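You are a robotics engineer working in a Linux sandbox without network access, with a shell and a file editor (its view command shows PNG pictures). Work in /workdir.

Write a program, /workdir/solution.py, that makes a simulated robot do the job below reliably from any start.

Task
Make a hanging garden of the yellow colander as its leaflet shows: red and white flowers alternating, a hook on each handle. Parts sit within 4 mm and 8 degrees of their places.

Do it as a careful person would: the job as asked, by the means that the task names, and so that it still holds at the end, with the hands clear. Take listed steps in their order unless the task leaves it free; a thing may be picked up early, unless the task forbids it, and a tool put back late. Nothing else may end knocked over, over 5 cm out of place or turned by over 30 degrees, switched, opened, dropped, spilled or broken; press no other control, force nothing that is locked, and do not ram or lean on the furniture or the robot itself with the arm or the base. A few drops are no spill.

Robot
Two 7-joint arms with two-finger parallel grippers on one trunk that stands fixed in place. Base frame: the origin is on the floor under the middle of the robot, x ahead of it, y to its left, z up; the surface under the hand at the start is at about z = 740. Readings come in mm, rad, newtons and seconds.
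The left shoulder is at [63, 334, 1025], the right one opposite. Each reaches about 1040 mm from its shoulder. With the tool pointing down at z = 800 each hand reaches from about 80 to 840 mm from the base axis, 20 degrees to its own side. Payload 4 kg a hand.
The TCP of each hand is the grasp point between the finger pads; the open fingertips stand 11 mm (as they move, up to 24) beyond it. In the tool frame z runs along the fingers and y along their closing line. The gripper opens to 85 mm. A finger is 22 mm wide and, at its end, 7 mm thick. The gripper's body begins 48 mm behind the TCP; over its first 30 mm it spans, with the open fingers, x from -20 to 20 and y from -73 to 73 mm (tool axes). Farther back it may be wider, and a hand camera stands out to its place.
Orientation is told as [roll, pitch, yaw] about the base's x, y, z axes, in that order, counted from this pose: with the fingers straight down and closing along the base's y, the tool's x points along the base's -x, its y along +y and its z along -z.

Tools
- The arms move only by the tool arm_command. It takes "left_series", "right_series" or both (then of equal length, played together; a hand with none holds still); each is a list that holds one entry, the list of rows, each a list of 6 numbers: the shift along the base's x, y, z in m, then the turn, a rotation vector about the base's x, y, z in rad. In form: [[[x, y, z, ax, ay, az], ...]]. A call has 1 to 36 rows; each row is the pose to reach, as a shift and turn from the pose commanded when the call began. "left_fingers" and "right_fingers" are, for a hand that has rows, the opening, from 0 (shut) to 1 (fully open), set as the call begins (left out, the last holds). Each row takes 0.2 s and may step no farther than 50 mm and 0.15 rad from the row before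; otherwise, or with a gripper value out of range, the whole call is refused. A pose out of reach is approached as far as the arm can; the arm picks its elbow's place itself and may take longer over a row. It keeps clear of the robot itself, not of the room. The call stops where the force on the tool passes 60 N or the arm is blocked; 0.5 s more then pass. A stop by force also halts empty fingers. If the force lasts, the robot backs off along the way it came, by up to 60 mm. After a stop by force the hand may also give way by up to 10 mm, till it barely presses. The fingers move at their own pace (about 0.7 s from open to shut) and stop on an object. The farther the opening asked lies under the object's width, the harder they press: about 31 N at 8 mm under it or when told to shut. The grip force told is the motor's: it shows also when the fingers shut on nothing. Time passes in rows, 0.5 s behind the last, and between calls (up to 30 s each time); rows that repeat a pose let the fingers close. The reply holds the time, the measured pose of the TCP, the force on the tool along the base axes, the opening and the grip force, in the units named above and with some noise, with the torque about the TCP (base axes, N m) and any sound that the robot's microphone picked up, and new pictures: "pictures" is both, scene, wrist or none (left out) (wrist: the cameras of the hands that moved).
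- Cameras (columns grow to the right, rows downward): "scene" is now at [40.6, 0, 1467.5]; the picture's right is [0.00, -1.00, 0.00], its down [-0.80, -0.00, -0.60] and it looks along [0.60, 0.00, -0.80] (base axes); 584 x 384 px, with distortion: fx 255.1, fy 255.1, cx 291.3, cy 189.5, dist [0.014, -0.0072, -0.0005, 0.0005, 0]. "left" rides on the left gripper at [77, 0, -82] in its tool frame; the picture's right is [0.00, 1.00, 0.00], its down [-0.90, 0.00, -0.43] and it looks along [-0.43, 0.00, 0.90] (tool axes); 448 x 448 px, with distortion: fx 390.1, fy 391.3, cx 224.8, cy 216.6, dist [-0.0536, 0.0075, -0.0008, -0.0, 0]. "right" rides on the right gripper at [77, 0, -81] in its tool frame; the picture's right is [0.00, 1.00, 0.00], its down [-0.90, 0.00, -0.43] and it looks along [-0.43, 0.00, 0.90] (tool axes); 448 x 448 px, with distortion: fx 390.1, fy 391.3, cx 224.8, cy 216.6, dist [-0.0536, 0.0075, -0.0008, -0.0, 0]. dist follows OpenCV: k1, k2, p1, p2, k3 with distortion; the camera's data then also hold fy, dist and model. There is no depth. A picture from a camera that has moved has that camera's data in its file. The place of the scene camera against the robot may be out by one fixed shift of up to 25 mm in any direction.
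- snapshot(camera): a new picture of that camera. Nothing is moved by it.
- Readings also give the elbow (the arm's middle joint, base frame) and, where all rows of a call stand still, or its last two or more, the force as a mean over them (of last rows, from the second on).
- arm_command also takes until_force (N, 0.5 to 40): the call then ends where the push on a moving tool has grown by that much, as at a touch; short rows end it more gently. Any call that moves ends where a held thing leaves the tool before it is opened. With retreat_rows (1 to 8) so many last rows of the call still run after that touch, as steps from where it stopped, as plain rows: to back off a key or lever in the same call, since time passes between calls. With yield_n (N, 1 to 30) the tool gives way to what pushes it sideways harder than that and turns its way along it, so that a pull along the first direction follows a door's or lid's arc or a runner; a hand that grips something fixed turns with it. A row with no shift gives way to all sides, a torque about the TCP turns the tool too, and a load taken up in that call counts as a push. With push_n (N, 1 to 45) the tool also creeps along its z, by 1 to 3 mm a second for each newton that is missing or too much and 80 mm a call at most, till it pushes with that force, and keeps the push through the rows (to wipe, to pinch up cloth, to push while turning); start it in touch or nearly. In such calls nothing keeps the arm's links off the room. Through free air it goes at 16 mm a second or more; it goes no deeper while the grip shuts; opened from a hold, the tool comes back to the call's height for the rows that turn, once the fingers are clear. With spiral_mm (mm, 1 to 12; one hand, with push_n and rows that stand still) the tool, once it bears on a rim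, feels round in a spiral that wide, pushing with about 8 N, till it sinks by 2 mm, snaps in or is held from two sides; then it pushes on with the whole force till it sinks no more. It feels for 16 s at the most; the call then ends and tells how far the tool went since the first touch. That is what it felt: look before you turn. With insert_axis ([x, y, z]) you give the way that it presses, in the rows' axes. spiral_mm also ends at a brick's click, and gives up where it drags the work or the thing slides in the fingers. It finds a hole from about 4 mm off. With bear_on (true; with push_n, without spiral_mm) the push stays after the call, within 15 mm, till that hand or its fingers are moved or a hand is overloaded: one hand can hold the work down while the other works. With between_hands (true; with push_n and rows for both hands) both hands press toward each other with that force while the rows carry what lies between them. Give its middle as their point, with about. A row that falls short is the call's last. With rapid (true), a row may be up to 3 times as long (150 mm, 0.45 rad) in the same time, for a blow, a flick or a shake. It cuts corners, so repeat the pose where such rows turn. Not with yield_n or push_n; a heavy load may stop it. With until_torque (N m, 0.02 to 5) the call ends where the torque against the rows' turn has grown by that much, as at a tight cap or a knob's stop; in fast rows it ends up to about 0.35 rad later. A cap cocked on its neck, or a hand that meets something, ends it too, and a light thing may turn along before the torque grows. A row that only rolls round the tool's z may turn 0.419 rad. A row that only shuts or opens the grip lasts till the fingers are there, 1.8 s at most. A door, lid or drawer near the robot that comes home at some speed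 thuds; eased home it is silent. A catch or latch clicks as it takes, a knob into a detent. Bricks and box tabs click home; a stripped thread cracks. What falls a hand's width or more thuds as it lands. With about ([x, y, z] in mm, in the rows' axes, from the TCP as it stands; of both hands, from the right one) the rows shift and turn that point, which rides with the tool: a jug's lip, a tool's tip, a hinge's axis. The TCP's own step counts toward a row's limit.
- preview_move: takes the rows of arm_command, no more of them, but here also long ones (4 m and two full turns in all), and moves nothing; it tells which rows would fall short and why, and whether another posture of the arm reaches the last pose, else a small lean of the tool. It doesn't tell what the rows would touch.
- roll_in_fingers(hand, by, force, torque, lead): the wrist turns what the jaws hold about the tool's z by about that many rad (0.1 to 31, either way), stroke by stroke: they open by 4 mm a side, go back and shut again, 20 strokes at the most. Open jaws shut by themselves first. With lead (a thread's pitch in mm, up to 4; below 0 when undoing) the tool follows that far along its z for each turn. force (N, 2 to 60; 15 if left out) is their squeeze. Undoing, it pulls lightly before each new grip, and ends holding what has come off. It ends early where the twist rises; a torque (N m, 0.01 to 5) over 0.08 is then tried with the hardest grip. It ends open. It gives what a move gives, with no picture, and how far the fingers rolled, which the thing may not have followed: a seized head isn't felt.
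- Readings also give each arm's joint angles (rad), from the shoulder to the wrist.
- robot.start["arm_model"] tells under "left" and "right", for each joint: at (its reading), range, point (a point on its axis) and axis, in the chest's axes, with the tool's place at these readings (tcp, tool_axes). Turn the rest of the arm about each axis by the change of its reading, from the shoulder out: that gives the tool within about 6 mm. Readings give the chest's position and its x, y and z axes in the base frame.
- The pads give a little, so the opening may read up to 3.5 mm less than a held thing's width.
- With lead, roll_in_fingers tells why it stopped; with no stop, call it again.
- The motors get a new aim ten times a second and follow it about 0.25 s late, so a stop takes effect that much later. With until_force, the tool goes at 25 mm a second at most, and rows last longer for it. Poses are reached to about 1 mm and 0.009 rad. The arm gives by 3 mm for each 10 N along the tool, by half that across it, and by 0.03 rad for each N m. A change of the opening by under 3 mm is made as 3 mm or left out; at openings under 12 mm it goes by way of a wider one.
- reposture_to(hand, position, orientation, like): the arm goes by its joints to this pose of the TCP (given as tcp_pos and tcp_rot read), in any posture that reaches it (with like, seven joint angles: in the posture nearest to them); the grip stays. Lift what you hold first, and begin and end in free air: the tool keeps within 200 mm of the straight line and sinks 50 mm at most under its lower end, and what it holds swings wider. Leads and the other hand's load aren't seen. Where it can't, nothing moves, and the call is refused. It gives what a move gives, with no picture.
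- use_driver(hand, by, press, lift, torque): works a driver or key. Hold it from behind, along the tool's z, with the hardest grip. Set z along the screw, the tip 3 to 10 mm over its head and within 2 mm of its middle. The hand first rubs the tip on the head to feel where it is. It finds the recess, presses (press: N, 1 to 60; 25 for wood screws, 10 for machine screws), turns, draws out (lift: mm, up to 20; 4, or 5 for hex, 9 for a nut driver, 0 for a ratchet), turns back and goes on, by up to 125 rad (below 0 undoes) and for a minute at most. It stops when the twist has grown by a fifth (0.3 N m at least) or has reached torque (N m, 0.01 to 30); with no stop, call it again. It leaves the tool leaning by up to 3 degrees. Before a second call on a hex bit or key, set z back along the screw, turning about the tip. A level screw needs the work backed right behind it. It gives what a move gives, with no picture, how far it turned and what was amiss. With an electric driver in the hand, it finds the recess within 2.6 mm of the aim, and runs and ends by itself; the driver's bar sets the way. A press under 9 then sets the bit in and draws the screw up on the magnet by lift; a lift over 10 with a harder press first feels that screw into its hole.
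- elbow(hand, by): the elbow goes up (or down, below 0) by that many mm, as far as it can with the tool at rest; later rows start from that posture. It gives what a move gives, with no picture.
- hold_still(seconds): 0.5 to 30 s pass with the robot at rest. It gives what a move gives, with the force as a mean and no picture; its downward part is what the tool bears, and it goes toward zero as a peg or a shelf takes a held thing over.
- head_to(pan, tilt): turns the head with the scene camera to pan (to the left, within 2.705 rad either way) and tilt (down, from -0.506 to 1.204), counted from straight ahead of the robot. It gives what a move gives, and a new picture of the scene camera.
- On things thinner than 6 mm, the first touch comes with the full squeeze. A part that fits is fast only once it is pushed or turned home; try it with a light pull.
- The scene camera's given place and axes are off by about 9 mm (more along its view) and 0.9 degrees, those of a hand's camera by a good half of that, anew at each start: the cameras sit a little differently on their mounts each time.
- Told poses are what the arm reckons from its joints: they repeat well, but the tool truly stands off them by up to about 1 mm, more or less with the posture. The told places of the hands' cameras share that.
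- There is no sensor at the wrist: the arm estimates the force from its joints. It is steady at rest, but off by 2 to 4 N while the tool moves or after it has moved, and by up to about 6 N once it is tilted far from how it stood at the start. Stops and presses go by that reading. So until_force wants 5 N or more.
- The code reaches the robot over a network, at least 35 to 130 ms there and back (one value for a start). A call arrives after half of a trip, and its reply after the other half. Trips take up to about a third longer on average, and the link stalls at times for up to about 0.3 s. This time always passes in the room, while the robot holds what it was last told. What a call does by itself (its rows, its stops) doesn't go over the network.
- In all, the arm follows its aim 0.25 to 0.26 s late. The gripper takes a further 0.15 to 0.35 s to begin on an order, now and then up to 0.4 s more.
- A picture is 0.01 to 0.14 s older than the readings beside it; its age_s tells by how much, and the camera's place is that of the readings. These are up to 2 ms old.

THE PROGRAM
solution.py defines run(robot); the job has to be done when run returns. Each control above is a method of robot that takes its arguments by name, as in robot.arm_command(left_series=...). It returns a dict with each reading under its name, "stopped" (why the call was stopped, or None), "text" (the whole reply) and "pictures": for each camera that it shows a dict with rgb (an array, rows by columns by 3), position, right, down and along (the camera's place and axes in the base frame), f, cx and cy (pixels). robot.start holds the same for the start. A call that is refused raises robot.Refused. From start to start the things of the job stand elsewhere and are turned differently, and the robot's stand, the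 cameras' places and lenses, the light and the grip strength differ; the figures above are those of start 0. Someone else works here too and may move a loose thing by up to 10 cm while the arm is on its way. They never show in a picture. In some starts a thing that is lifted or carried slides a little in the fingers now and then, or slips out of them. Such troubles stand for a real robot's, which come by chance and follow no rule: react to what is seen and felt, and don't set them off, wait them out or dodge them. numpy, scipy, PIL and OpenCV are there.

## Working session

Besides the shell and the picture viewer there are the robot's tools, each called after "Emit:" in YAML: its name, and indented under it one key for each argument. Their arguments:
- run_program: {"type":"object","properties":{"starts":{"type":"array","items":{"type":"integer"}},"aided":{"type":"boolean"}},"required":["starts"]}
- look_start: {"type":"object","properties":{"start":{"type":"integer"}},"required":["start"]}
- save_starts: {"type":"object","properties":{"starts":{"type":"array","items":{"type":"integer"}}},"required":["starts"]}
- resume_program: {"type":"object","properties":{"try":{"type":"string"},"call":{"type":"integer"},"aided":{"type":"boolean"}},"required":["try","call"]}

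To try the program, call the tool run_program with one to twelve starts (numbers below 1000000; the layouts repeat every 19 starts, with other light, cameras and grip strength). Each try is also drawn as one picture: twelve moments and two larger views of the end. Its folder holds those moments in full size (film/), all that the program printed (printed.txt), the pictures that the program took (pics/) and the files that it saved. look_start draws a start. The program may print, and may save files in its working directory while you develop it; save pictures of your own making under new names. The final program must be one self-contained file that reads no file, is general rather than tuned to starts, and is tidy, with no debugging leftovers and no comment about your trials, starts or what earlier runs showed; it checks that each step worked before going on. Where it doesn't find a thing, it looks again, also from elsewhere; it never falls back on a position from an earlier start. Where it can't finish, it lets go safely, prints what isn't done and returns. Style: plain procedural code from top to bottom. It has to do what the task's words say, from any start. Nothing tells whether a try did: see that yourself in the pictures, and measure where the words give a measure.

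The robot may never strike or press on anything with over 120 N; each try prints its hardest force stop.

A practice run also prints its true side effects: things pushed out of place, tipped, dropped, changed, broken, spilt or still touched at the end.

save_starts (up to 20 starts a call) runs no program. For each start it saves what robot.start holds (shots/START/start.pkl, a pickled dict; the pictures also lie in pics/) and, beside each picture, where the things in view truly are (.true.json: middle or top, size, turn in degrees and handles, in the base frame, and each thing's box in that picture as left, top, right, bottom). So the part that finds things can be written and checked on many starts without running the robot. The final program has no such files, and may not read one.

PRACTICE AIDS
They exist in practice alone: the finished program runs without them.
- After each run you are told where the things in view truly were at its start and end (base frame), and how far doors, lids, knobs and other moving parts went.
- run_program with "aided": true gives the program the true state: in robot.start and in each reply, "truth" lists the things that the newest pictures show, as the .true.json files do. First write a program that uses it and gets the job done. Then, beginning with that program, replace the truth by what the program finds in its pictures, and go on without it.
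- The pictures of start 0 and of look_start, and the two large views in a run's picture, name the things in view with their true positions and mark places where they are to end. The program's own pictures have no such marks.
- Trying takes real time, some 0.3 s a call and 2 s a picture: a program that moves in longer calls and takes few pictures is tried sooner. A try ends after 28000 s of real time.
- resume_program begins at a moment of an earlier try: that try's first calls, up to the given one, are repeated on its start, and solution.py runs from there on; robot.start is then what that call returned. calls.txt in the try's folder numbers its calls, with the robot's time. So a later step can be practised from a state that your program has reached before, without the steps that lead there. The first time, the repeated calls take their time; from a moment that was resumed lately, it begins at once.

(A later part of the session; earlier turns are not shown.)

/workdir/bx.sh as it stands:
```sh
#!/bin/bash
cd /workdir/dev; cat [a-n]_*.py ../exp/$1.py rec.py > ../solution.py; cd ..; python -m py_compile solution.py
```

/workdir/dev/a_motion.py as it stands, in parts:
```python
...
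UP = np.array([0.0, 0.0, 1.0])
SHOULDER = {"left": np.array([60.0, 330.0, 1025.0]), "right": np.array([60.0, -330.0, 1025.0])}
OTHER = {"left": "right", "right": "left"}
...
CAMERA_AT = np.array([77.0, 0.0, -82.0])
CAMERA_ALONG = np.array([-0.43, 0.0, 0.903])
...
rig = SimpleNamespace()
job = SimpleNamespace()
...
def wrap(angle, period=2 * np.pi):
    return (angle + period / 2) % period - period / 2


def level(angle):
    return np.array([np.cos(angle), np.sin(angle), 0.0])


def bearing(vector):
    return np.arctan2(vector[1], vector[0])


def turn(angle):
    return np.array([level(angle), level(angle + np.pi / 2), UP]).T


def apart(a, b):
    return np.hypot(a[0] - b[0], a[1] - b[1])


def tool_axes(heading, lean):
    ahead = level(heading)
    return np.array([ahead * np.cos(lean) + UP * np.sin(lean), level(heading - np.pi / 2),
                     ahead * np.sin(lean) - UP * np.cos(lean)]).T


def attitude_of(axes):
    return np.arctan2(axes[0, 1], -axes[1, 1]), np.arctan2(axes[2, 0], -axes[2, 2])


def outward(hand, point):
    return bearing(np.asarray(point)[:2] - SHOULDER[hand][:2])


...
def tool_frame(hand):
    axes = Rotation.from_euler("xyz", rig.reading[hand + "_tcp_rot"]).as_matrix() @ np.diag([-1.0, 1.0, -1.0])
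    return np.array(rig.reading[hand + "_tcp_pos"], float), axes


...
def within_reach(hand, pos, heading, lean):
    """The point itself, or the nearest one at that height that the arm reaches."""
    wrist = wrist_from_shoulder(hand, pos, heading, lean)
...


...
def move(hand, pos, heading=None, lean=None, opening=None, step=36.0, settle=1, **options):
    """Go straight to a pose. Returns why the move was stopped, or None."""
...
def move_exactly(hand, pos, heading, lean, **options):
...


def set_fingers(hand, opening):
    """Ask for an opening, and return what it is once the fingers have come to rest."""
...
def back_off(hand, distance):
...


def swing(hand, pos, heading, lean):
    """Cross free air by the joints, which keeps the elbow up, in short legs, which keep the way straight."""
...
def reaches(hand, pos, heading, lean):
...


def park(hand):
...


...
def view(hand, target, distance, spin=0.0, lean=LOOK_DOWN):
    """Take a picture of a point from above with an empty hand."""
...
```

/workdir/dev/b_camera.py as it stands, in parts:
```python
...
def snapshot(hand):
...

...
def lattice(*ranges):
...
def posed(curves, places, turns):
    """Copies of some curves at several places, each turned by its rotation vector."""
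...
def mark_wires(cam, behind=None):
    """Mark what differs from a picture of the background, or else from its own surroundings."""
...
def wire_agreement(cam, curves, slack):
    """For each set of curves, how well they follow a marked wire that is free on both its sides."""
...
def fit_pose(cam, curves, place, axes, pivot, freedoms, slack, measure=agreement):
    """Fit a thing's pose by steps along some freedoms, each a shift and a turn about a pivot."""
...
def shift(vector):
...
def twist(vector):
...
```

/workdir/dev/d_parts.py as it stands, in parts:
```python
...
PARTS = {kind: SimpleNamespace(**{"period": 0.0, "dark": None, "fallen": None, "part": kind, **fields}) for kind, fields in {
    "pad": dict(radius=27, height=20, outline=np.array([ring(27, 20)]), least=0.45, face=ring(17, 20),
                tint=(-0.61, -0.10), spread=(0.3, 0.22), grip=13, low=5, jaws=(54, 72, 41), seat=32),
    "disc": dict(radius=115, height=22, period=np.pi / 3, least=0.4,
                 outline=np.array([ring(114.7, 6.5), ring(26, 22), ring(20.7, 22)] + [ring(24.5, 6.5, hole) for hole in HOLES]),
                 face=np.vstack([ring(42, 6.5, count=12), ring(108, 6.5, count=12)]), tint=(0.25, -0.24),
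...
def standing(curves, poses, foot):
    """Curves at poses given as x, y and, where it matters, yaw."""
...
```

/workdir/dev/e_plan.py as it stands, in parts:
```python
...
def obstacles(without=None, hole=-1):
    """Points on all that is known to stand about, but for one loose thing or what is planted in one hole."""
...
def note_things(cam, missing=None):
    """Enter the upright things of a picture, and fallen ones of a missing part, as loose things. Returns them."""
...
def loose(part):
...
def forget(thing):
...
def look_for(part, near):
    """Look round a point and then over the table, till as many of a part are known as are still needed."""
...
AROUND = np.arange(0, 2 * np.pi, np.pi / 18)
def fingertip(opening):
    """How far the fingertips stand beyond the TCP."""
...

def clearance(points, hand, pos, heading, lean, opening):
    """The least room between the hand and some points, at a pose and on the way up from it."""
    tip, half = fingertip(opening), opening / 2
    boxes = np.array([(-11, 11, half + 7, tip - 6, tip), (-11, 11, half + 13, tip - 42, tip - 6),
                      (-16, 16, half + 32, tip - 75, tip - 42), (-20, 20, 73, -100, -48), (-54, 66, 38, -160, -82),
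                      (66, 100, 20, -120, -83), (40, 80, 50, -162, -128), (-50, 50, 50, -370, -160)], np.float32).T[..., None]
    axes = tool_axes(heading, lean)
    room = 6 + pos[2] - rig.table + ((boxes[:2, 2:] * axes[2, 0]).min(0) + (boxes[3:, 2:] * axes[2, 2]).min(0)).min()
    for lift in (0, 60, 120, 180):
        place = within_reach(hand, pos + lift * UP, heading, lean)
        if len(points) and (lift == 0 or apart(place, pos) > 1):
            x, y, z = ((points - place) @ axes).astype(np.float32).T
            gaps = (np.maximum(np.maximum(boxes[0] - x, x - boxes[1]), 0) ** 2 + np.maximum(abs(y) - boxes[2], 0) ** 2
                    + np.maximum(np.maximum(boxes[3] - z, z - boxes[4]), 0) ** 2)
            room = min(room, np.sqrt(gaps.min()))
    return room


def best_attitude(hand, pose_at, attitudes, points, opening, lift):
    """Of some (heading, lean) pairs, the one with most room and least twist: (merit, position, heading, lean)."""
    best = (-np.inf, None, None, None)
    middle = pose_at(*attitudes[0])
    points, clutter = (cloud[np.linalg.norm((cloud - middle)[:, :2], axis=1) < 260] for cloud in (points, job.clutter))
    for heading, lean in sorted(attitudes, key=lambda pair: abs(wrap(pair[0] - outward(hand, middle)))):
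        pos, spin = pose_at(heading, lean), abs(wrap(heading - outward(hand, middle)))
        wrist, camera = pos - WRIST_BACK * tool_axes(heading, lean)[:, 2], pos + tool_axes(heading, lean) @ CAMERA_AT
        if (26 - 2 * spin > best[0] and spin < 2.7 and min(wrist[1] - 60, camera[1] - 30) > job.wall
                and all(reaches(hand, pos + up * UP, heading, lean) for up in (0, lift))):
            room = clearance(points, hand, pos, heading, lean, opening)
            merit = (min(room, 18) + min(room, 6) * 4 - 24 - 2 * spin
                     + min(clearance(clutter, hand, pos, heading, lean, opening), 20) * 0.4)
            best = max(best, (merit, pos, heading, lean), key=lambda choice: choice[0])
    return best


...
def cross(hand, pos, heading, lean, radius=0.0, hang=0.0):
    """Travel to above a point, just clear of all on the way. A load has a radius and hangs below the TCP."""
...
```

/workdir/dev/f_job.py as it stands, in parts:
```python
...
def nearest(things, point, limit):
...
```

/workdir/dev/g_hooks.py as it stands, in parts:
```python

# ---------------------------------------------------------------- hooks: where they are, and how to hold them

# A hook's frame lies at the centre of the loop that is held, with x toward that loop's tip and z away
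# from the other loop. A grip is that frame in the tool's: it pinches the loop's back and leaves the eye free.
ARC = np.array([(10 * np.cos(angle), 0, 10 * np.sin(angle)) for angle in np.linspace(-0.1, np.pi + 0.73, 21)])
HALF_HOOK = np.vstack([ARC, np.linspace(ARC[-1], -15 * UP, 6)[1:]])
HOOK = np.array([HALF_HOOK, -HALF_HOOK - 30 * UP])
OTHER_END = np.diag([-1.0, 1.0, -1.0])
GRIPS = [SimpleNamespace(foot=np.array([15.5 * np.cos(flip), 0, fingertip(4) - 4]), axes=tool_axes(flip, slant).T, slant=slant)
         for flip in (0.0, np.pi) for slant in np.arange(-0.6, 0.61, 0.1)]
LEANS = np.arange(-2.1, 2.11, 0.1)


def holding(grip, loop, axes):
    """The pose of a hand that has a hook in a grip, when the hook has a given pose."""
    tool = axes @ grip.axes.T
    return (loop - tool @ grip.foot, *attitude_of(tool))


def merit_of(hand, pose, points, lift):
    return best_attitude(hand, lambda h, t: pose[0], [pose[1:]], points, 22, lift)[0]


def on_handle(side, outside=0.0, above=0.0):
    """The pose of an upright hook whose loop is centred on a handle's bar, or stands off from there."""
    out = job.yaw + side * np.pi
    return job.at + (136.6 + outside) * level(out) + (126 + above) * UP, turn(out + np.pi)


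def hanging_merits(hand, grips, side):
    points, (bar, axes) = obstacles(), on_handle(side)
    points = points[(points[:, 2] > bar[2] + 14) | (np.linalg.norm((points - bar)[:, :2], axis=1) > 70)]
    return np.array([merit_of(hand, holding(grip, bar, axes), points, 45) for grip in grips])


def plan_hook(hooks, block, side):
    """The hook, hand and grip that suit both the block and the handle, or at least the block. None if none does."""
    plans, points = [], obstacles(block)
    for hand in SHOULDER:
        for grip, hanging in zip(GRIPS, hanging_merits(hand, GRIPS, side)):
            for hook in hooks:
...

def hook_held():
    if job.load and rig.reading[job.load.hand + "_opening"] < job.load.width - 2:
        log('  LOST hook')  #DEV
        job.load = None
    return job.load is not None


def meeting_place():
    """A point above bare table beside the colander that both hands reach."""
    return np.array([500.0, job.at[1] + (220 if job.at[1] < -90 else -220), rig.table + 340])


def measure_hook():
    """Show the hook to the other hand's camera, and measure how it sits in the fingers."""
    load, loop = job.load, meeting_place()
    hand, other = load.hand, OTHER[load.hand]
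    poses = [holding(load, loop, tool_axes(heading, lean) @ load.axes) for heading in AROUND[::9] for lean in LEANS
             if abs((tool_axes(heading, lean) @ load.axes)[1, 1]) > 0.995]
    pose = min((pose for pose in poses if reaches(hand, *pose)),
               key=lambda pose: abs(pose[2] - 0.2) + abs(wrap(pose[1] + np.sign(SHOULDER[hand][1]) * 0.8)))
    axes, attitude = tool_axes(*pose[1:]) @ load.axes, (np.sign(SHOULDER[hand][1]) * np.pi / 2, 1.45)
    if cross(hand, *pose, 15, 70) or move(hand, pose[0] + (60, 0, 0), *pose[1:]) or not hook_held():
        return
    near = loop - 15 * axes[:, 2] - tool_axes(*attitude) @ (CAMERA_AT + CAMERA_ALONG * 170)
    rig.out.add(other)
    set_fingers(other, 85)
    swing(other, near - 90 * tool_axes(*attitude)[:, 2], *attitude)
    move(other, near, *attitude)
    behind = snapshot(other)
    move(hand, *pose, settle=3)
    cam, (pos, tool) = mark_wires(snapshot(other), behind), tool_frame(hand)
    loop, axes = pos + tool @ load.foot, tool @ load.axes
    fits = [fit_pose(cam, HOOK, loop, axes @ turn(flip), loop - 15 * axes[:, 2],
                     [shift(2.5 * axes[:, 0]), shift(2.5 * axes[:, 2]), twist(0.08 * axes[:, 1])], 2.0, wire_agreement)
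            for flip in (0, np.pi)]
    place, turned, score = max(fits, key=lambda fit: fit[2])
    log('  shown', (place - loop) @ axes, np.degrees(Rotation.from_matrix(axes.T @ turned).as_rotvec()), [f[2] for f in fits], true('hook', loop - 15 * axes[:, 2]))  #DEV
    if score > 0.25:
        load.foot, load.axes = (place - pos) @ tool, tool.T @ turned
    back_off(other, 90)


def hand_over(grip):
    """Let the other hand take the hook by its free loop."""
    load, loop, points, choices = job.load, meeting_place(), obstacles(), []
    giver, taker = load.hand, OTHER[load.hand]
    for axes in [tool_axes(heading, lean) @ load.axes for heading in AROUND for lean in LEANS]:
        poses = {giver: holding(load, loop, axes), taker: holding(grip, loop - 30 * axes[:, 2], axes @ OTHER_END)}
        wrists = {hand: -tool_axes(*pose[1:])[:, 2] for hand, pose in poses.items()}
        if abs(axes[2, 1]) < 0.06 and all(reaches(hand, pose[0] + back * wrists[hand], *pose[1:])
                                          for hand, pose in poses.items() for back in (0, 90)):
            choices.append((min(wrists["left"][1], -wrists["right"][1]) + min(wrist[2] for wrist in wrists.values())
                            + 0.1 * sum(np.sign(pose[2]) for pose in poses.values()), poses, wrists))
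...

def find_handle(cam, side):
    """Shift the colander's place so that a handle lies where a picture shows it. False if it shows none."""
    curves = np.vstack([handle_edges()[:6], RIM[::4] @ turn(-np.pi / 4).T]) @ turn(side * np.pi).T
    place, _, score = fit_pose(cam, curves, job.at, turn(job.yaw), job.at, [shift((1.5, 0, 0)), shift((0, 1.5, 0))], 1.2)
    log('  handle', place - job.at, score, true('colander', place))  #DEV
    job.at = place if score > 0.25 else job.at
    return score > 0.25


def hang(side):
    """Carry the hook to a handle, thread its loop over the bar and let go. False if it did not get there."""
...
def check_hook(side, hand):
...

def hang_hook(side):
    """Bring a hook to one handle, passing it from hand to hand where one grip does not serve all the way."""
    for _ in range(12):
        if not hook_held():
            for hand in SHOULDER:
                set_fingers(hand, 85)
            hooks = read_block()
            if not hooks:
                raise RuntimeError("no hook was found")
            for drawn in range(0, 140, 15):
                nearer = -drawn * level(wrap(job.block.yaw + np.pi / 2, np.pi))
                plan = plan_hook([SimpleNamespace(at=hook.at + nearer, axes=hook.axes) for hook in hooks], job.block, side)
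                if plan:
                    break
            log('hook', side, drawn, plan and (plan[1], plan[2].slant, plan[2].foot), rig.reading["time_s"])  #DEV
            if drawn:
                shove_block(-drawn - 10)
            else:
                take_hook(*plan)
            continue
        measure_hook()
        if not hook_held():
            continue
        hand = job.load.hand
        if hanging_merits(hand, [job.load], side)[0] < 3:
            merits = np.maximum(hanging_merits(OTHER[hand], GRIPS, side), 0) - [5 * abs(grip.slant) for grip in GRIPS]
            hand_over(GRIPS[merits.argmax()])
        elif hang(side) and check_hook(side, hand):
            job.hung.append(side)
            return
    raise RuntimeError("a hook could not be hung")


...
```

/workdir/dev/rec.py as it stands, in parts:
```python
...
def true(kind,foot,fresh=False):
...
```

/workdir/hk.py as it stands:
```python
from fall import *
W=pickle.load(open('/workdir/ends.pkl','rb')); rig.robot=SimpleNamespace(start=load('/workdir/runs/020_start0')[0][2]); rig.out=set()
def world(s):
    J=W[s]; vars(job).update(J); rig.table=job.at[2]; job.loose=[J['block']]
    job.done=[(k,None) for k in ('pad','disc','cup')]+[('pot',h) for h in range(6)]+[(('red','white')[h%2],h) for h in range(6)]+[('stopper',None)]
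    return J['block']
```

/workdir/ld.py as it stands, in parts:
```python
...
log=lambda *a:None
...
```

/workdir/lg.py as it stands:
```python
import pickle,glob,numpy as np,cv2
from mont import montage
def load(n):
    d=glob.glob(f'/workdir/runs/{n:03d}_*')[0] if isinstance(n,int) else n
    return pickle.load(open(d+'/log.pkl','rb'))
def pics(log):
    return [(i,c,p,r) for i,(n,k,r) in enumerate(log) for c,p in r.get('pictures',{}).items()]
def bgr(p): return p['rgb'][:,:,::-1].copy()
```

View /tmp/m.png

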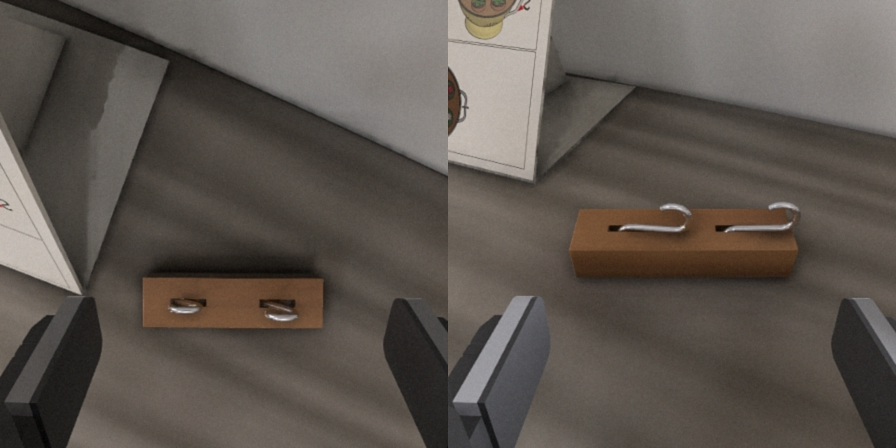

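```bash
cd /workdir; cp dev/g_hooks.py old/g_hooks_v2.py; python - <<'E'
p='/workdir/dev/e_plan.py'; s=open(p).read()
a=s.index('def clearance('); b=s.index('def best_attitude')
s=s[:a]+'''def hand_boxes(opening):
    """The hand as boxes in the tool's frame: from and to along x, half the width, from and to along z."""
    tip, half = fingertip(opening), opening / 2
    return np.array([(-11, 11, half + 7, tip - 6, tip), (-11, 11, half + 13, tip - 42, tip - 6),
                     (-16, 16, half + 32, tip - 75, tip - 42), (-20, 20, 73, -100, -48), (-54, 66, 38, -160, -82),
                     (66, 100, 20, -120, -83), (40, 80, 50, -162, -128), (-50, 50, 50, -370, -160)], np.float32)


def gap_to_hand(points, opening):
    """The least room between the hand and some points in the tool's frame."""
    (x, y, z), boxes = points.astype(np.float32).T, hand_boxes(opening).T[..., None]
    return np.sqrt((np.maximum(np.maximum(boxes[0] - x, x - boxes[1]), 0) ** 2 + np.maximum(abs(y) - boxes[2], 0) ** 2
                    + np.maximum(np.maximum(boxes[3] - z, z - boxes[4]), 0) ** 2).min(initial=1e6))


def clearance(points, hand, pos, heading, lean, opening):
    """The least room between the hand and the table or some points, at a pose and on the way up from it."""
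    boxes, axes = hand_boxes(opening)[2:], tool_axes(heading, lean)
    room = 6 + pos[2] - rig.table + ((boxes[:, :2] * axes[2, 0]).min(1) + (boxes[:, 3:] * axes[2, 2]).min(1)).min()
    for lift in (0, 60, 120, 180):
        place = within_reach(hand, pos + lift * UP, heading, lean)
        if lift == 0 or apart(place, pos) > 1:
            room = min(room, gap_to_hand((points - place) @ axes, opening))
    return room


'''+s[b:]
open(p,'w').write(s)

p='/workdir/dev/g_hooks.py'; s=open(p).read()
a=s.index('def hook_held'); head='''
# ---------------------------------------------------------------- hooks: where they are, and how to hold them

def half_hook(radius):
    """A curve round one loop and down to the middle of the hook."""
    arc = np.array([(radius * np.cos(angle), 0, radius * np.sin(angle)) for angle in np.linspace(-0.1, np.pi + 0.73, 21)])
    return np.vstack([arc, arc[-1] + np.outer(np.arange(1, 6) / 5, (7.45, 0, -8.33))])


def hook_grip(heading, lean, width, aside, depth):
    """A hook's pose in the tool's frame, given the hand's attitude in the hook's frame."""
    return SimpleNamespace(foot=np.array([aside, 0, fingertip(width) - depth]), axes=tool_axes(heading, lean).T,
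                           width=width, lean=lean)


# A hook's frame lies at the centre of the loop that is held, with x toward that loop's tip and z away from the
# other loop. It is hung with the back of the loop pinched, which leaves the eye free. Where it stands too far
# off for that, or lies flat, the fingers span the loop instead, and the other hand takes it over.
HOOK = np.array([half_hook(10), -half_hook(10) - 30 * UP])
OTHER_END = np.diag([-1.0, 1.0, -1.0])
PINCHES = [hook_grip(np.arccos(side), side * lean, 4, side * 15.5, 4) for side in (1, -1) for lean in np.arange(-1.4, 0.61, 0.1)]
SPANS = [hook_grip(side * np.pi / 2, lean, 24, 0, depth) for side in (1, -1)
         for lean, depth in ((1.3, 7), (np.pi / 2, 1.5), (-np.pi / 2, 1.5))]
LEANS = np.arange(-2.1, 2.11, 0.1)


def holding(grip, loop, axes):
    """The pose of a hand that has a hook in a grip, when the hook has a given pose."""
    tool = axes @ grip.axes.T
    return (loop - tool @ grip.foot, *attitude_of(tool))


def merit_of(hand, pose, points, lift, opening=22):
    return best_attitude(hand, lambda h, t: pose[0], [pose[1:]], points, opening, lift)[0]


def on_handle(side, outside=0.0, above=0.0):
    """The pose of an upright hook whose loop is centred on a handle's bar, or stands off from there."""
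    out = job.yaw + side * np.pi
    return job.at + (136.6 + outside) * level(out) + (126 + above) * UP, turn(out + np.pi)


def hanging_merits(hand, grips, side):
    points, (bar, axes) = obstacles(), on_handle(side)
    points = points[(points[:, 2] > bar[2] + 14) | (np.linalg.norm((points - bar)[:, :2], axis=1) > 70)]
    return np.array([merit_of(hand, holding(grip, bar, axes), points, 45) if grip.width < 10 else -np.inf for grip in grips])


def plan_hook(hooks, side):
    """The hook, hand and grip that suit both the hook's place and the handle, or at least its place."""
    plans, points = [], obstacles(job.block)
    for hand in SHOULDER:
        for grip, hanging in zip(PINCHES + SPANS, hanging_merits(hand, PINCHES + SPANS, side)):
            for hook in hooks:
                pos, heading, lean = pose = holding(grip, hook.at, hook.axes)
                lowest = pos[2] - fingertip(grip.width) * np.cos(lean) - 11 * abs(np.sin(lean))
                if abs((hook.axes @ grip.axes[1])[2]) < 0.1 and lowest > hook.floor:
                    merit = merit_of(hand, pose, points, 35, grip.width + 18)
                    plans += [(merit + max(hanging, -5) - 5 * abs(lean), hook, hand, grip)] * int(merit > 0)
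    if not plans:
        raise RuntimeError("no hook was found within reach")
    return max(plans, key=lambda plan: plan[0])[1:]


def hooks_in_block(cam, block):
    """The hooks that a picture from the side shows in the block's slots, upright or tipped over."""
    hooks, tips = [], np.arange(-1.2, 1.21, 0.1)
    outline = standing(PARTS["block"].outline, np.array([(*block.at[:2], block.yaw)]), rig.table)[0]
    for pivot in block.at + 15 * UP + np.outer([32.5, -32.5], level(block.yaw)):
        turns = Rotation.from_euler("ZY", lattice([block.yaw, block.yaw + np.pi], tips))
        curves = posed(HOOK[:1] + 30 * UP, np.tile(pivot, (len(turns), 1)), turns.as_rotvec())
        scores, fits = wire_agreement(cam, curves, 2.0), []
        for axes in turns.as_matrix().reshape(2, -1, 3, 3)[[0, 1], scores.reshape(2, -1).argmax(1)]:
            along = level(bearing(axes[:, 0]))
            fits.append(fit_pose(cam, HOOK[:1], pivot + 30 * axes[:, 2], axes, pivot,
                                 [shift(0.3 * along), twist(0.02 * along), twist(0.03 * axes[:, 1])], 0.8, wire_agreement))
        place, axes, score = max(fits, key=lambda fit: fit[2])
        heading, tip, _ = Rotation.from_matrix(axes).as_euler("ZYX")
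        log('  slot', (place - pivot) @ turn(heading), tip, [f[2] for f in fits], true('hook', pivot + 30 * UP))  #DEV
        if score > 0.3:
            axes = Rotation.from_euler("ZY", [block.yaw + np.pi * (np.cos(heading - block.yaw) < 0), tip]).as_matrix()
            loop = place - axes[:, 1] * ((place - pivot) @ axes[:, 1])
            hooks.append(SimpleNamespace(at=loop, axes=axes, floor=rig.table + 27, marks=outline - loop))
    return hooks


def read_block():
    """Look at the block from the side, and return the hooks in it."""
    for _ in range(4):
        look_for("block", job.block.at)
        if not loose("block"):
            break
        job.block = loose("block")[0]
        target, points, choices = job.block.at + 35 * UP, obstacles(), []
        for hand, lean in [(hand, lean) for hand in SHOULDER for lean in (1.3, 1.15, 1.0, 0.8)]:
            heading = outward(hand, target) + wrap(job.block.yaw + np.pi / 2 - outward(hand, target), np.pi)
            pos = target - tool_axes(heading, lean) @ (CAMERA_AT + CAMERA_ALONG * 230)
            choices.append((merit_of(hand, (pos, heading, lean), points, 100, 85) + 20 * lean, hand, heading, lean))
        _, hand, heading, lean = max(choices)
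        forget(job.block)
        cam = mark_wires(view(hand, target, 230, heading - outward(hand, target), lean))
        block = nearest([thing for thing in note_things(cam) if thing.kind == "block"], target, 25)
        log('  block', hand, lean, block)  #DEV
        if block:
            job.block = block
            return hooks_in_block(cam, block)
    raise RuntimeError("the block of hooks was not found")


def grip_hook(hand, grip):
    """Shut the fingers on a hook. If they have it, it becomes the load."""
    width = set_fingers(hand, max(grip.width - 9, 0))
    log('  hook grip', width)  #DEV
    if not 0.5 * grip.width + 3 * (grip.width > 10) * 2 < width < grip.width + 3:
        set_fingers(hand, grip.width + 18)
        return False
    job.load = SimpleNamespace(kind="hook", hand=hand, foot=grip.foot, axes=grip.axes, width=width)
    return True


def take_hook(hook, hand, grip):
    """Grip a hook where it stands or lies, and lift it."""
    goal, heading, lean = holding(grip, hook.at, hook.axes)
    if cross(hand, goal, heading, lean) or move_exactly(hand, within_reach(hand, goal + 50 * UP, heading, lean), heading, lean):
        return
    place, _, score = fit_pose(snapshot(hand), hook.marks, hook.at, np.eye(3), hook.at,
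                               [shift((1, 0, 0)), shift((0, 1, 0)), twist(0.01 * UP)], 1.0)
    log('  close', place - hook.at, score)  #DEV
    if score < 0.22:
        return
    goal = goal + place - hook.at
    set_fingers(hand, grip.width + 18)
    if not move(hand, goal + 25 * UP, heading, lean, until_force=8):
        move_exactly(hand, goal + 25 * UP, heading, lean)
        move(hand, goal, heading, lean, step=5, until_force=8)
        log('  lift', tool_frame(hand)[0] - goal, rig.reading["stopped"])  #DEV
        if tool_frame(hand)[0][2] < goal[2] + 3:
            grip_hook(hand, grip)
    move(hand, goal + 35 * UP, step=8)


# ---------------------------------------------------------------- hooks: from hand to hand, and onto a handle

'''
s=head+s[a:]
a=s.index('def measure_hook'); b=s.index('def find_handle')
s=s[:a]+'''def measure_hook():
    """Show the hook to the other hand's camera, and measure how it sits in the fingers."""
    load, loop = job.load, meeting_place()
    hand, other, side = load.hand, OTHER[load.hand], np.sign(SHOULDER[load.hand][1])
    choices = [(axes[2, 2] - 0.2 * abs(lean - 0.2) - 0.2 * abs(wrap(heading + 0.8 * side)), holding(load, loop, axes))
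               for heading in AROUND[::9] for lean in LEANS for axes in [tool_axes(heading, lean) @ load.axes]
               if abs(axes[1, 1]) > 0.99 and reaches(hand, *holding(load, loop, axes))]
    pos, *attitude = max(choices, key=lambda choice: choice[0])[1]
    if cross(hand, pos + 75 * UP, *attitude, 15, 70) or move(hand, pos + 75 * UP, *attitude) or not hook_held():
        return
    looking = side * np.pi / 2, 1.45
    near = loop - 15 * UP - tool_axes(*looking) @ (CAMERA_AT + CAMERA_ALONG * 170)
    rig.out.add(other)
    set_fingers(other, 85)
    if not (swing(other, near - 90 * tool_axes(*looking)[:, 2], *looking) or move(other, near, *looking, settle=3)):
        behind = snapshot(other)
        move(hand, pos, *attitude, step=20, settle=3)
        cam, (pos, tool) = mark_wires(snapshot(other), behind), tool_frame(hand)
        loop, axes = pos + tool @ load.foot, tool @ load.axes
        fits = [fit_pose(cam, HOOK, loop, axes @ turn(flip), loop - 15 * axes[:, 2],
                         [shift(2.5 * axes[:, 0]), shift(2.5 * axes[:, 2]), twist(0.08 * axes[:, 1])], 2.0, wire_agreement)
                for flip in (0, np.pi)]
        place, turned, score = max(fits, key=lambda fit: fit[2])
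        log('  shown', (place - loop) @ axes, np.degrees(Rotation.from_matrix(axes.T @ turned).as_rotvec()), [f[2] for f in fits], true('hook', loop - 15 * axes[:, 2] - 27 * UP))  #DEV
        if score > 0.25:
            load.foot, load.axes = (place - pos) @ tool, tool.T @ turned
    back_off(other, 90)


def plan_meeting(side):
    """The grip in which the other hand takes over the hook by its free loop, and the poses of both hands."""
    load, loop, taker = job.load, meeting_place(), OTHER[job.load.hand]
    giver = np.vstack([lattice(np.linspace(x0, x1, 5), np.linspace(-y, y, 7), np.linspace(z0, z1, 7))
                       for x0, x1, y, z0, z1 in hand_boxes(load.width)])
    giver = ((giver - load.foot) @ load.axes + 30 * UP) @ OTHER_END
    rooms = np.array([gap_to_hand(giver @ grip.axes.T + grip.foot, 22) for grip in PINCHES])
    merits = np.maximum(hanging_merits(taker, PINCHES, side), 0) + np.minimum(rooms, 14) - [5 * abs(grip.lean) for grip in PINCHES]
    for grip in [PINCHES[k] for k in np.argsort(-merits) if rooms[k] > 6]:
        choices = []
        for axes in [tool_axes(heading, lean) @ load.axes for heading in AROUND for lean in LEANS]:
            poses = {load.hand: holding(load, loop, axes), taker: holding(grip, loop - 30 * axes[:, 2], axes @ OTHER_END)}
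            back = {hand: -tool_axes(*pose[1:])[:, 2] for hand, pose in poses.items()}
            if abs(axes[2, 1]) < 0.055 and all(reaches(hand, pose[0] + way * back[hand], *pose[1:])
                                               and abs(wrap(pose[1] - outward(hand, loop))) < 2.7
                                               for hand, pose in poses.items() for way in (0, 90)):
                choices.append((back["left"][1] - back["right"][1] + 2 * min(back["left"][2], back["right"][2], 0.2)
                                + 0.1 * sum(np.sign(pose[2]) for pose in poses.values()), poses))
        merit, poses = max(choices, key=lambda choice: choice[0], default=(0, None))
        if merit > 0.2:
            log('hand over', merit, grip.lean, grip.foot, poses['left'], poses['right'])  #DEV
            return grip, poses
    raise RuntimeError("the hook cannot be passed to the other hand")


def hand_over(side):
    giver, taker = job.load.hand, OTHER[job.load.hand]
    grip, poses = plan_meeting(side)
    goal, *attitude = poses[taker]
    back = -tool_axes(*attitude)[:, 2]
    park(taker)
    set_fingers(taker, 22)
    if swing(giver, *poses[giver]) or move_exactly(giver, *poses[giver]) or not hook_held():
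        return
    rig.out.add(taker)
    if not (swing(taker, goal + 90 * back, *attitude) or move_exactly(taker, goal + 25 * back, *attitude, step=15)):
        move(taker, goal, *attitude, step=6, until_force=8)
        log('  met', tool_frame(taker)[0] - goal, tool_frame(giver)[0] - poses[giver][0], rig.reading["stopped"])  #DEV
        width = job.load.width
        if grip_hook(taker, grip):
            log('  both', rig.reading["left_contact_force"], rig.reading["right_contact_force"])  #DEV
            set_fingers(giver, width + 18)
    back_off(OTHER[job.load.hand], 90)


'''+s[b:]
a=s.index('def hang_hook(side)')
s=s[:a]+'''def hang_hook(side):
    """Bring a hook to one handle, passing it from hand to hand where one grip does not serve all the way."""
    for _ in range(12):
        if not hook_held():
            for hand in SHOULDER:
                if rig.reading[hand + "_opening"] < 60:
                    set_fingers(hand, 85)
            plan = plan_hook(read_block(), side)
            log('hook', side, plan[1], plan[2].lean, plan[2].foot, rig.reading["time_s"])  #DEV
            take_hook(*plan)
        if hook_held():
            measure_hook()
        if hook_held():
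            hand = job.load.hand
            if hanging_merits(hand, [job.load], side)[0] < 3:
                hand_over(side)
            elif hang(side) and check_hook(side, hand):
                return
    raise RuntimeError("a hook could not be hung")


def hang_hooks():
    job.block = (loose("block") or [SimpleNamespace(at=job.at)])[0]
    for side in (0, 1):
        hang_hook(side)
'''
open(p,'w').write(s)
E
cat >> hk.py <<'E'
rig.ranges={h:np.array(rig.robot.start['arm_model'][h]['range']) for h in SHOULDER}
E
python - <<'E'
import time,hk
from hk import *
import ld
ld.log=lambda *a:print('     ',*[np.round(np.hstack(x),2) if isinstance(x,tuple) else np.round(x,2) if not isinstance(x,str) else x for x in a])
for s in range(19):
    b=job.block=world(s); y=b.yaw%np.pi; t=time.time()
    hooks=[SimpleNamespace(at=b.at+al*level(y)+45*UP,axes=turn(y),floor=rig.table+27) for al in (32.5,-32.5)]
    for side in (0,1):
        h,hand,g=plan_hook(hooks,side); hooks=[x for x in hooks if x is not h]
        o=[(hand,g.width,round(g.lean,1))]
        job.load=SimpleNamespace(hand=hand,**vars(g))
        while hanging_merits(job.load.hand,[job.load],side)[0]<3 and len(o)<4:
            g,_=plan_meeting(side); job.load=SimpleNamespace(hand=OTHER[job.load.hand],**vars(g)); o.append((job.load.hand,round(g.lean,1)))
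        print(s,side,o,hanging_merits(job.load.hand,[job.load],side).round(),round(time.time()-t,1))
E
```

```text
0 0 [('right', 4, np.float64(0.1))] [24.] 0.2
0 1 [('right', 4, np.float64(0.0))] [23.] 0.3
1 0 [('right', 4, np.float64(-0.0))] [24.] 0.1
1 1 [('right', 4, np.float64(0.0))] [23.] 0.3
2 0 [('right', 4, np.float64(0.4))] [18.] 0.1
2 1 [('right', 4, np.float64(0.0))] [24.] 0.2
      hand over 1.94 0.0 [15.5   0.   21.02] [ 500.   -107.46 1065.22   -1.57    1.54] [ 500.   -180.38 1094.11   -1.57   -1.6 ]
3 0 [('right', 4, np.float64(0.0)), ('left', np.float64(0.0))] [23.] 0.4
3 1 [('right', 4, np.float64(0.0))] [24.] 0.5
      hand over 2.14 -0.0 [-15.5    0.    21.02] [ 500.    -30.52 1095.99   -1.57    1.54] [ 500.   -101.63 1062.9     1.57    1.6 ]
4 0 [('right', 4, np.float64(0.0)), ('left', np.float64(-0.0))] [25.] 0.4
4 1 [('right', 4, np.float64(0.1))] [24.] 0.5
5 0 [('right', 4, np.float64(0.0))] [24.] 0.1
5 1 [('right', 4, np.float64(-0.0))] [25.] 0.3
6 0 [('right', 4, np.float64(-0.0))] [24.] 0.2
6 1 [('right', 4, np.float64(0.0))] [23.] 0.3
7 0 [('right', 4, np.float64(0.2))] [25.] 0.1
7 1 [('right', 4, np.float64(0.0))] [24.] 0.2
8 0 [('right', 4, np.float64(0.3))] [25.] 0.1
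8 1 [('right', 4, np.float64(0.0))] [24.] 0.2
9 0 [('right', 4, np.float64(0.0))] [24.] 0.1
9 1 [('right', 4, np.float64(-0.0))] [25.] 0.3
10 0 [('right', 4, np.float64(-0.0))] [25.] 0.1
10 1 [('right', 4, np.float64(0.0))] [25.] 0.2
11 0 [('right', 4, np.float64(0.0))] [24.] 0.2
11 1 [('right', 4, np.float64(0.2))] [25.] 0.3
12 0 [('right', 4, np.float64(-0.0))] [24.] 0.1
12 1 [('right', 4, np.float64(0.0))] [23.] 0.2
13 0 [('right', 4, np.float64(-0.0))] [24.] 0.1
13 1 [('right', 4, np.float64(0.0))] [23.] 0.2
14 0 [('right', 4, np.float64(0.0))] [23.] 0.1
14 1 [('right', 4, np.float64(0.1))] [24.] 0.2
      hand over 0.63 0.5 [-15.5    0.    21.02] [ 504.21 -231.7  1135.59   -0.52    0.5 ] [ 491.4  -246.85 1075.74   -2.09   -1.8 ]
      hand over 2.27 0.1 [-15.5    0.    21.02] [ 504.05 -208.95 1068.05    1.4    -1.4 ] [ 492.13 -276.6  1109.32    1.4     1.34]
15 0 [('right', 24, 1.3), ('left', np.float64(0.5)), ('right', np.float64(0.1))] [25.] 1.1
      hand over 0.63 0.5 [-15.5    0.    21.02] [ 504.21 -231.7  1135.59   -0.52    0.5 ] [ 491.4  -246.85 1075.74   -2.09   -1.8 ]
      hand over 2.11 0.0 [15.5   0.   21.02] [ 504.24 -207.92 1070.44    1.4    -1.3 ] [ 491.98 -277.41 1106.44   -1.75   -1.34]
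15 1 [('right', 24, 1.3), ('left', np.float64(0.5)), ('right', np.float64(0.0))] [25.] 2.7
      hand over 0.32 -0.2 [15.5   0.   21.02] [ 511.01   34.72 1132.73   -3.14   -0.2 ] [ 500.     15.28 1075.08   -1.57   -1.8 ]
16 0 [('right', 24, 1.3), ('left', np.float64(-0.2))] [26.] 0.4
      hand over 0.54 0.2 [-15.5    0.    21.02] [ 511.24   32.77 1132.73   -0.17    0.2 ] [ 497.01   15.54 1075.08   -1.75   -1.8 ]
16 1 [('right', 24, 1.3), ('left', np.float64(0.2))] [26.] 0.7
17 0 [('right', 4, np.float64(0.0))] [24.] 0.1
17 1 [('right', 4, np.float64(-0.0))] [25.] 0.2
18 0 [('right', 4, np.float64(0.3))] [25.] 0.1
18 1 [('right', 4, np.float64(0.0))] [25.] 0.3
```

```bash
cd /workdir; python - <<'E'
p='/workdir/dev/g_hooks.py'; s=open(p).read()
a=s.index('def meeting_place'); b=s.index('def measure_hook')
s=s[:a]+'''def meeting_places():
    """Points above the bare table beside the colander, first on the side that the block is on."""
    places = lattice([-220, 220], [480, 400], [340, 250])[:, [1, 0, 2]] + (0, job.at[1], rig.table)
    return places[(places[:, 1] > -320) & (places[:, 1] < 280)]


'''+s[b:]
s=s.replace("load, loop = job.load, meeting_place()","load, loop = job.load, meeting_places()[0]")
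a=s.index('    load, loop, taker = job.load, meeting_place()'); b=s.index('def hand_over')
s=s[:a]+'''    load, taker, points = job.load, OTHER[job.load.hand], obstacles()
    giver = np.vstack([lattice(np.linspace(x0, x1, 5), np.linspace(-y, y, 7), np.linspace(z0, z1, 7))
                       for x0, x1, y, z0, z1 in hand_boxes(load.width)])
    giver = ((giver - load.foot) @ load.axes + 30 * UP) @ OTHER_END
    rooms = np.array([gap_to_hand(giver @ grip.axes.T + grip.foot, 22) for grip in PINCHES])
    merits = np.maximum(hanging_merits(taker, PINCHES, side), 0) + np.minimum(rooms, 14) - [5 * abs(grip.lean) for grip in PINCHES]
    upright = [axes for axes in (tool_axes(heading, lean) @ load.axes for heading in AROUND for lean in LEANS) if abs(axes[2, 1]) < 0.055]
    for grip in [PINCHES[k] for k in np.argsort(-merits) if rooms[k] > 6]:
        def ease(axes):
            """High where each hand comes from its own side, not from below, and with its camera up."""
            tools = {load.hand: axes @ load.axes.T, taker: axes @ OTHER_END @ grip.axes.T}
            return (tools["right"][1, 2] - tools["left"][1, 2] - 2 * max(tools["right"][2, 2], tools["left"][2, 2], -0.2)
                    + 0.1 * (tools["right"][2, 0] + tools["left"][2, 0]))

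        for axes, loop in [(axes, loop) for axes in sorted(upright, key=ease)[:-25:-1] if ease(axes) > 0.1 for loop in meeting_places()]:
            poses = {load.hand: holding(load, loop, axes), taker: holding(grip, loop - 30 * axes[:, 2], axes @ OTHER_END)}
            if all(merit_of(hand, (pos - back * tool_axes(*attitude)[:, 2], *attitude), points, 0) > 19
                   for hand, (pos, *attitude) in poses.items() for back in (70, 0)):
                log('hand over', ease(axes), grip.lean, grip.foot, poses['left'], poses['right'])  #DEV
                return grip, poses
    raise RuntimeError("the hook cannot be passed to the other hand")


'''+s[b:]
s=s.replace("swing(taker, goal + 90 * back","swing(taker, goal + 70 * back").replace("back_off(OTHER[job.load.hand], 90)","back_off(OTHER[job.load.hand], 70)")
open(p,'w').write(s)
E
cat > tk.py <<'E'
import time,hk
from hk import *
import ld
ld.log=lambda *a:print('     ',*[np.round(np.hstack(x),2) if isinstance(x,tuple) else np.round(x,2) if not isinstance(x,str) else x for x in a])
for s in (3,4,15,16):
    b=job.block=world(s); y=b.yaw%np.pi; t=time.time()
    hooks=[SimpleNamespace(at=b.at+al*level(y)+45*UP,axes=turn(y),floor=rig.table+27) for al in (32.5,-32.5)]
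    for side in (0,1):
        h,hand,g=plan_hook(hooks,side); hooks=[x for x in hooks if x is not h]
        o=[(hand,g.width,float(round(g.lean,1)))]
        job.load=SimpleNamespace(hand=hand,**vars(g))
        while hanging_merits(job.load.hand,[job.load],side)[0]<3 and len(o)<4:
            g,_=plan_meeting(side); job.load=SimpleNamespace(hand=OTHER[job.load.hand],**vars(g)); o.append((job.load.hand,float(round(g.lean,1))))
        print(s,side,o,hanging_merits(job.load.hand,[job.load],side).round(),round(time.time()-t,1))
E
python tk.py; ./bx.sh e5
```

```text
      hand over 1.73 0.0 [15.5   0.   21.02] [ 497.03 -112.12 1060.16   -1.92    1.64] [ 473.2  -177.59 1096.18   -1.92   -1.5 ]
3 0 [('right', 4, 0.0), ('left', 0.0)] [23.] 0.3
3 1 [('right', 4, 0.0)] [24.] 0.4
      hand over 2.02 -0.0 [-15.5    0.    21.02] [ 497.29  -33.57 1095.99   -1.92    1.54] [ 472.97 -100.39 1062.9     1.22    1.6 ]
4 0 [('right', 4, 0.0), ('left', -0.0)] [25.] 0.2
4 1 [('right', 4, 0.1)] [24.] 0.3
      hand over 0.47 0.1 [-15.5    0.    21.02] [ 413.32  210.23 1132.17   -0.      0.1 ] [ 400.    190.85 1075.74   -1.57   -1.8 ]
15 0 [('right', 24, 1.3), ('left', 0.1)] [25.] 0.2
      hand over 0.46 -0.0 [-15.5    0.    21.02] [ 415.5   210.17 1130.73   -0.     -0.  ] [ 400.    190.85 1075.74   -1.57   -1.8 ]
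15 1 [('right', 24, 1.3), ('left', -0.0)] [21.] 0.6
      hand over 0.46 0.0 [15.5   0.   21.02] [ 495.5    34.61 1040.07   -3.14    0.  ] [480.    15.28 985.08  -1.57  -1.8 ]
16 0 [('right', 24, 1.3), ('left', 0.0)] [26.] 0.2
      hand over 0.46 -0.0 [-15.5    0.    21.02] [ 495.5    34.61 1040.07   -0.     -0.  ] [480.    15.28 985.08  -1.57  -1.8 ]
16 1 [('right', 24, 1.3), ('left', -0.0)] [26.] 0.3
```

Emit:
resume_program:
  try: "020_start16"
  call: 530
  aided: true

```text
start 16: the program ran to its end; ended at 1642 s after 442 calls; force stops 0; side effects: cp hook0 is still touched; picture: runs/023_start16/film.png
truly, at the start (base frame, mm): yellow colander middle [506.0, 252.0, 805.0], turned -8.0 degrees; blue cup stopper middle [720.0, 427.0, 756.0], turned -107.0 degrees; cork pot disc middle [546.0, 545.0, 751.0], turned 89.0 degrees; clay watering cup middle [717.0, 258.0, 780.0], turned 64.0 degrees; round drain pad middle [714.0, 350.0, 750.0], turned 95.0 degrees; white flower plug middle [639.0, -340.0, 788.0], turned 14.0 degrees; red flower plug middle [582.0, -97.0, 788.0], turned 0.0 degrees; little clay pot middle [511.0, -178.0, 767.0], turned -139.0 degrees; white flower plug middle [744.0, -388.0, 788.0], turned -175.0 degrees; little clay pot middle [550.0, 6.0, 767.0], turned -78.0 degrees; red flower plug middle [736.0, -193.0, 788.0], turned 103.0 degrees; little clay pot middle [709.0, -51.0, 767.0], turned -110.0 degrees; large steel hook middle [831.0, -120.0, 770.0], turned -66.0 degrees; little clay pot middle [619.0, -171.0, 767.0], turned 168.0 degrees; red flower plug middle [439.0, -62.0, 788.0], turned -140.0 degrees; little clay pot middle [700.0, 33.0, 767.0], turned 80.0 degrees
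truly, at the end (base frame, mm): yellow colander middle [506.0, 252.0, 805.0], turned -8.0 degrees; blue cup stopper middle [508.0, 252.0, 911.0], turned -127.0 degrees; cork pot disc middle [507.0, 253.0, 875.0], turned 52.0 degrees; clay watering cup middle [507.0, 253.0, 864.0], turned 64.0 degrees; white flower plug middle [446.0, 300.0, 882.0], turned 25.0 degrees; red flower plug middle [436.0, 224.0, 882.0], turned 22.0 degrees; little clay pot middle [496.0, 177.0, 857.0], turned -109.0 degrees; white flower plug middle [496.0, 177.0, 882.0], turned -94.0 degrees; little clay pot middle [578.0, 282.0, 857.0], turned -48.0 degrees; red flower plug middle [517.0, 330.0, 882.0], turned 133.0 degrees; little clay pot middle [435.0, 223.0, 857.0], turned -50.0 degrees; large steel hook middle [426.0, 9.0, 1015.0], turned -79.0 degrees; little clay pot middle [445.0, 300.0, 857.0], turned -173.0 degrees; red flower plug middle [567.0, 206.0, 882.0], turned -91.0 degrees; little clay pot middle [568.0, 205.0, 857.0], turned 50.0 degrees; little clay pot middle [517.0, 329.0, 857.0], turned 63.0 degrees
Traceback (most recent call last):
  File "solution.py", line 1494, in run
    try: _run(REC)
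         ~~~~^^^^^
  File "solution.py", line 1457, in run
    hang_hooks()
    ~~~~~~~~~~^^
  File "solution.py", line 1448, in hang_hooks
    hang_hook(side)
    ~~~~~~~~~^^^^^^
  File "solution.py", line 1442, in hang_hook
    raise RuntimeError("a hook could not be hung")
RuntimeError: a hook could not be hung
```

```bash
cd /workdir; cut -c1-220 runs/023_start16/log.txt | head -70
```

```text
6   block right 1.30 ((kind, block), (at, [843.3 -148.1 739.1]), (yaw, 1.99), (score, 0.50))
6   slot [0.4 -2.4 29.9] -0.03 (0.58, 0.40) T[1.0 -1.6 -41.1] yaw -66 tilt 3
6   slot [-1.1 0.2 29.9] -0.06 (0.66, 0.45) T[-25.5 57.7 -41.1] yaw -66 tilt 3
6 hook 0 right 1.30 [0.0 0.0 17.7] 853.20
12   close [-1.8 -1.2 0.0] 0.30
19   lift [-0.9 0.3 -0.1] None
21   hook grip 22.90
24 REFUSED right ([480.0 16.0 1160.5], 1.57, 1.20)
33   shown [1.5 -0.0 0.6] [0.0 4.8 -0.0] (0.28, 0.19) T[1.5 2.6 0.8] yaw 1 tilt 9
34 hand over 0.46 0.00 [15.5 0.0 21.0] ([491.2 34.7 1131.2], -3.14, -0.08) ([478.5 15.3 1075.7], -1.57, -1.80)
37 REFUSED right ([479.2 15.9 1080.7], 0.00, -0.30)
38 REFUSED right ([478.5 15.3 1075.7], -1.57, -1.80)
43 REFUSED left ([485.4 34.7 1200.9], -3.14, -0.08)
48   met [-26.4 86.8 45.7] [-0.8 -3.0 3.3] None
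50   hook grip 0.00
55 REFUSED right ([481.5 16.0 1159.9], 1.57, 1.20)
64   shown [-0.6 -0.0 -0.3] [0.0 -0.7 -0.0] (0.61, 0.38) T[1.8 3.0 0.3] yaw 1 tilt 9
65 hand over 0.46 0.00 [15.5 0.0 21.0] ([491.8 34.6 1131.0], -3.14, -0.07) ([479.1 15.3 1075.4], -1.57, -1.80)
68 REFUSED right ([480.2 15.6 1080.3], 0.00, -0.30)
69 REFUSED right ([479.1 15.3 1075.4], -1.57, -1.80)
74 REFUSED left ([486.8 34.6 1200.9], -3.14, -0.07)
79   met [-26.0 85.9 45.8] [0.0 -2.4 2.7] None
81   hook grip 0.00
86 REFUSED right ([480.9 16.0 1160.2], 1.57, 1.20)
95   shown [-0.0 -0.0 0.1] [-0.0 0.3 -0.0] (0.50, 0.31) T[1.2 2.2 -0.1] yaw 1 tilt 9
96 hand over 0.46 0.00 [15.5 0.0 21.0] ([491.5 34.6 1131.1], -3.14, -0.08) ([479.1 15.3 1075.5], -1.57, -1.80)
99 REFUSED right ([479.9 15.5 1080.4], -0.00, -0.30)
100 REFUSED right ([479.1 15.3 1075.5], -1.57, -1.80)
105 REFUSED left ([486.1 34.6 1200.9], -3.14, -0.08)
110   met [-25.6 85.9 45.9] [-0.7 -3.5 2.7] None
112   hook grip 0.00
117 REFUSED right ([480.9 16.0 1160.1], 1.57, 1.20)
126   shown [-0.0 -0.0 0.5] [0.0 -0.0 0.0] (0.53, 0.31) T[1.0 2.1 -0.1] yaw 1 tilt 9
127 hand over 0.46 -0.10 [15.5 0.0 21.0] ([409.5 33.1 1042.4], 2.97, -0.18) ([396.1 15.7 986.0], -1.75, -1.80)
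130 REFUSED right ([438.4 15.8 1035.5], -0.09, -0.30)
131 REFUSED right ([396.1 15.7 986.0], -1.75, -1.80)
136 REFUSED left ([397.3 35.2 1111.3], -3.32, -0.18)
141   met [-11.2 102.5 65.5] [45.4 -3.5 52.6] None
143   hook grip 0.00
148 REFUSED right ([480.9 15.9 1159.6], 1.57, 1.20)
157   shown [-0.2 -0.0 0.2] [0.0 0.2 -0.0] (0.37, 0.19) T[1.1 2.6 -0.3] yaw 1 tilt 8
158 hand over 0.46 -0.10 [15.5 0.0 21.0] ([409.3 33.1 1042.4], 2.97, -0.18) ([396.3 15.7 986.2], -1.75, -1.80)
161 REFUSED right ([439.0 16.0 1035.4], -0.09, -0.30)
162 REFUSED right ([396.3 15.7 986.2], -1.75, -1.80)
167 REFUSED left ([396.8 35.3 1111.3], -3.32, -0.18)
172   met [-11.7 103.5 66.2] [45.1 -3.5 51.7] None
174   hook grip 0.00
179 REFUSED right ([480.7 15.9 1159.3], 1.57, 1.20)
188   shown [-0.2 -0.0 -0.6] [0.0 0.0 -0.0] (0.56, 0.33) T[0.5 2.9 -0.6] yaw 1 tilt 8
189 hand over 0.46 0.00 [15.5 0.0 21.0] ([491.3 34.7 1131.2], -3.14, -0.08) ([479.5 15.3 1075.7], -1.57, -1.80)
192 REFUSED right ([480.3 15.7 1080.2], 0.00, -0.30)
193 REFUSED right ([479.5 15.3 1075.7], -1.57, -1.80)
198 REFUSED left ([485.6 34.7 1200.9], -3.14, -0.08)
203   met [-26.1 85.9 44.4] [-0.7 -2.7 2.7] None
205   hook grip 0.00
210 REFUSED right ([480.5 16.0 1159.9], 1.57, 1.20)
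219   shown [0.5 -0.0 -0.7] [-0.0 0.0 0.0] (0.59, 0.35) T[1.0 2.2 -0.2] yaw 1 tilt 8
220 hand over 0.46 0.00 [15.5 0.0 21.0] ([491.3 34.7 1131.2], -3.14, -0.08) ([479.1 15.3 1075.0], -1.57, -1.80)
223 REFUSED right ([479.7 15.5 1080.0], -0.00, -0.30)
224 REFUSED right ([479.1 15.3 1075.0], -1.57, -1.80)
229 REFUSED left ([485.5 34.7 1200.9], -3.14, -0.08)
234   met [-26.7 86.7 44.8] [-1.4 -3.3 2.6] None
236   hook grip 0.00
241 REFUSED right ([480.9 16.0 1160.6], 1.57, 1.20)
250   shown [0.2 -0.0 0.6] [-0.0 0.8 0.0] (0.59, 0.37) T[1.5 2.3 0.4] yaw 2 tilt 9
251 hand over 0.46 0.00 [15.5 0.0 21.0] ([410.8 32.8 1041.3], 2.97, -0.10) ([395.8 15.8 985.6], -1.75, -1.80)
254 REFUSED right ([438.5 15.8 1035.9], -0.09, -0.30)
255 REFUSED right ([395.8 15.8 985.6], -1.75, -1.80)
260 REFUSED left ([404.2 33.9 1111.0], -3.32, -0.10)
265   met [-7.4 94.3 66.9] [46.1 -3.0 52.8] None
```

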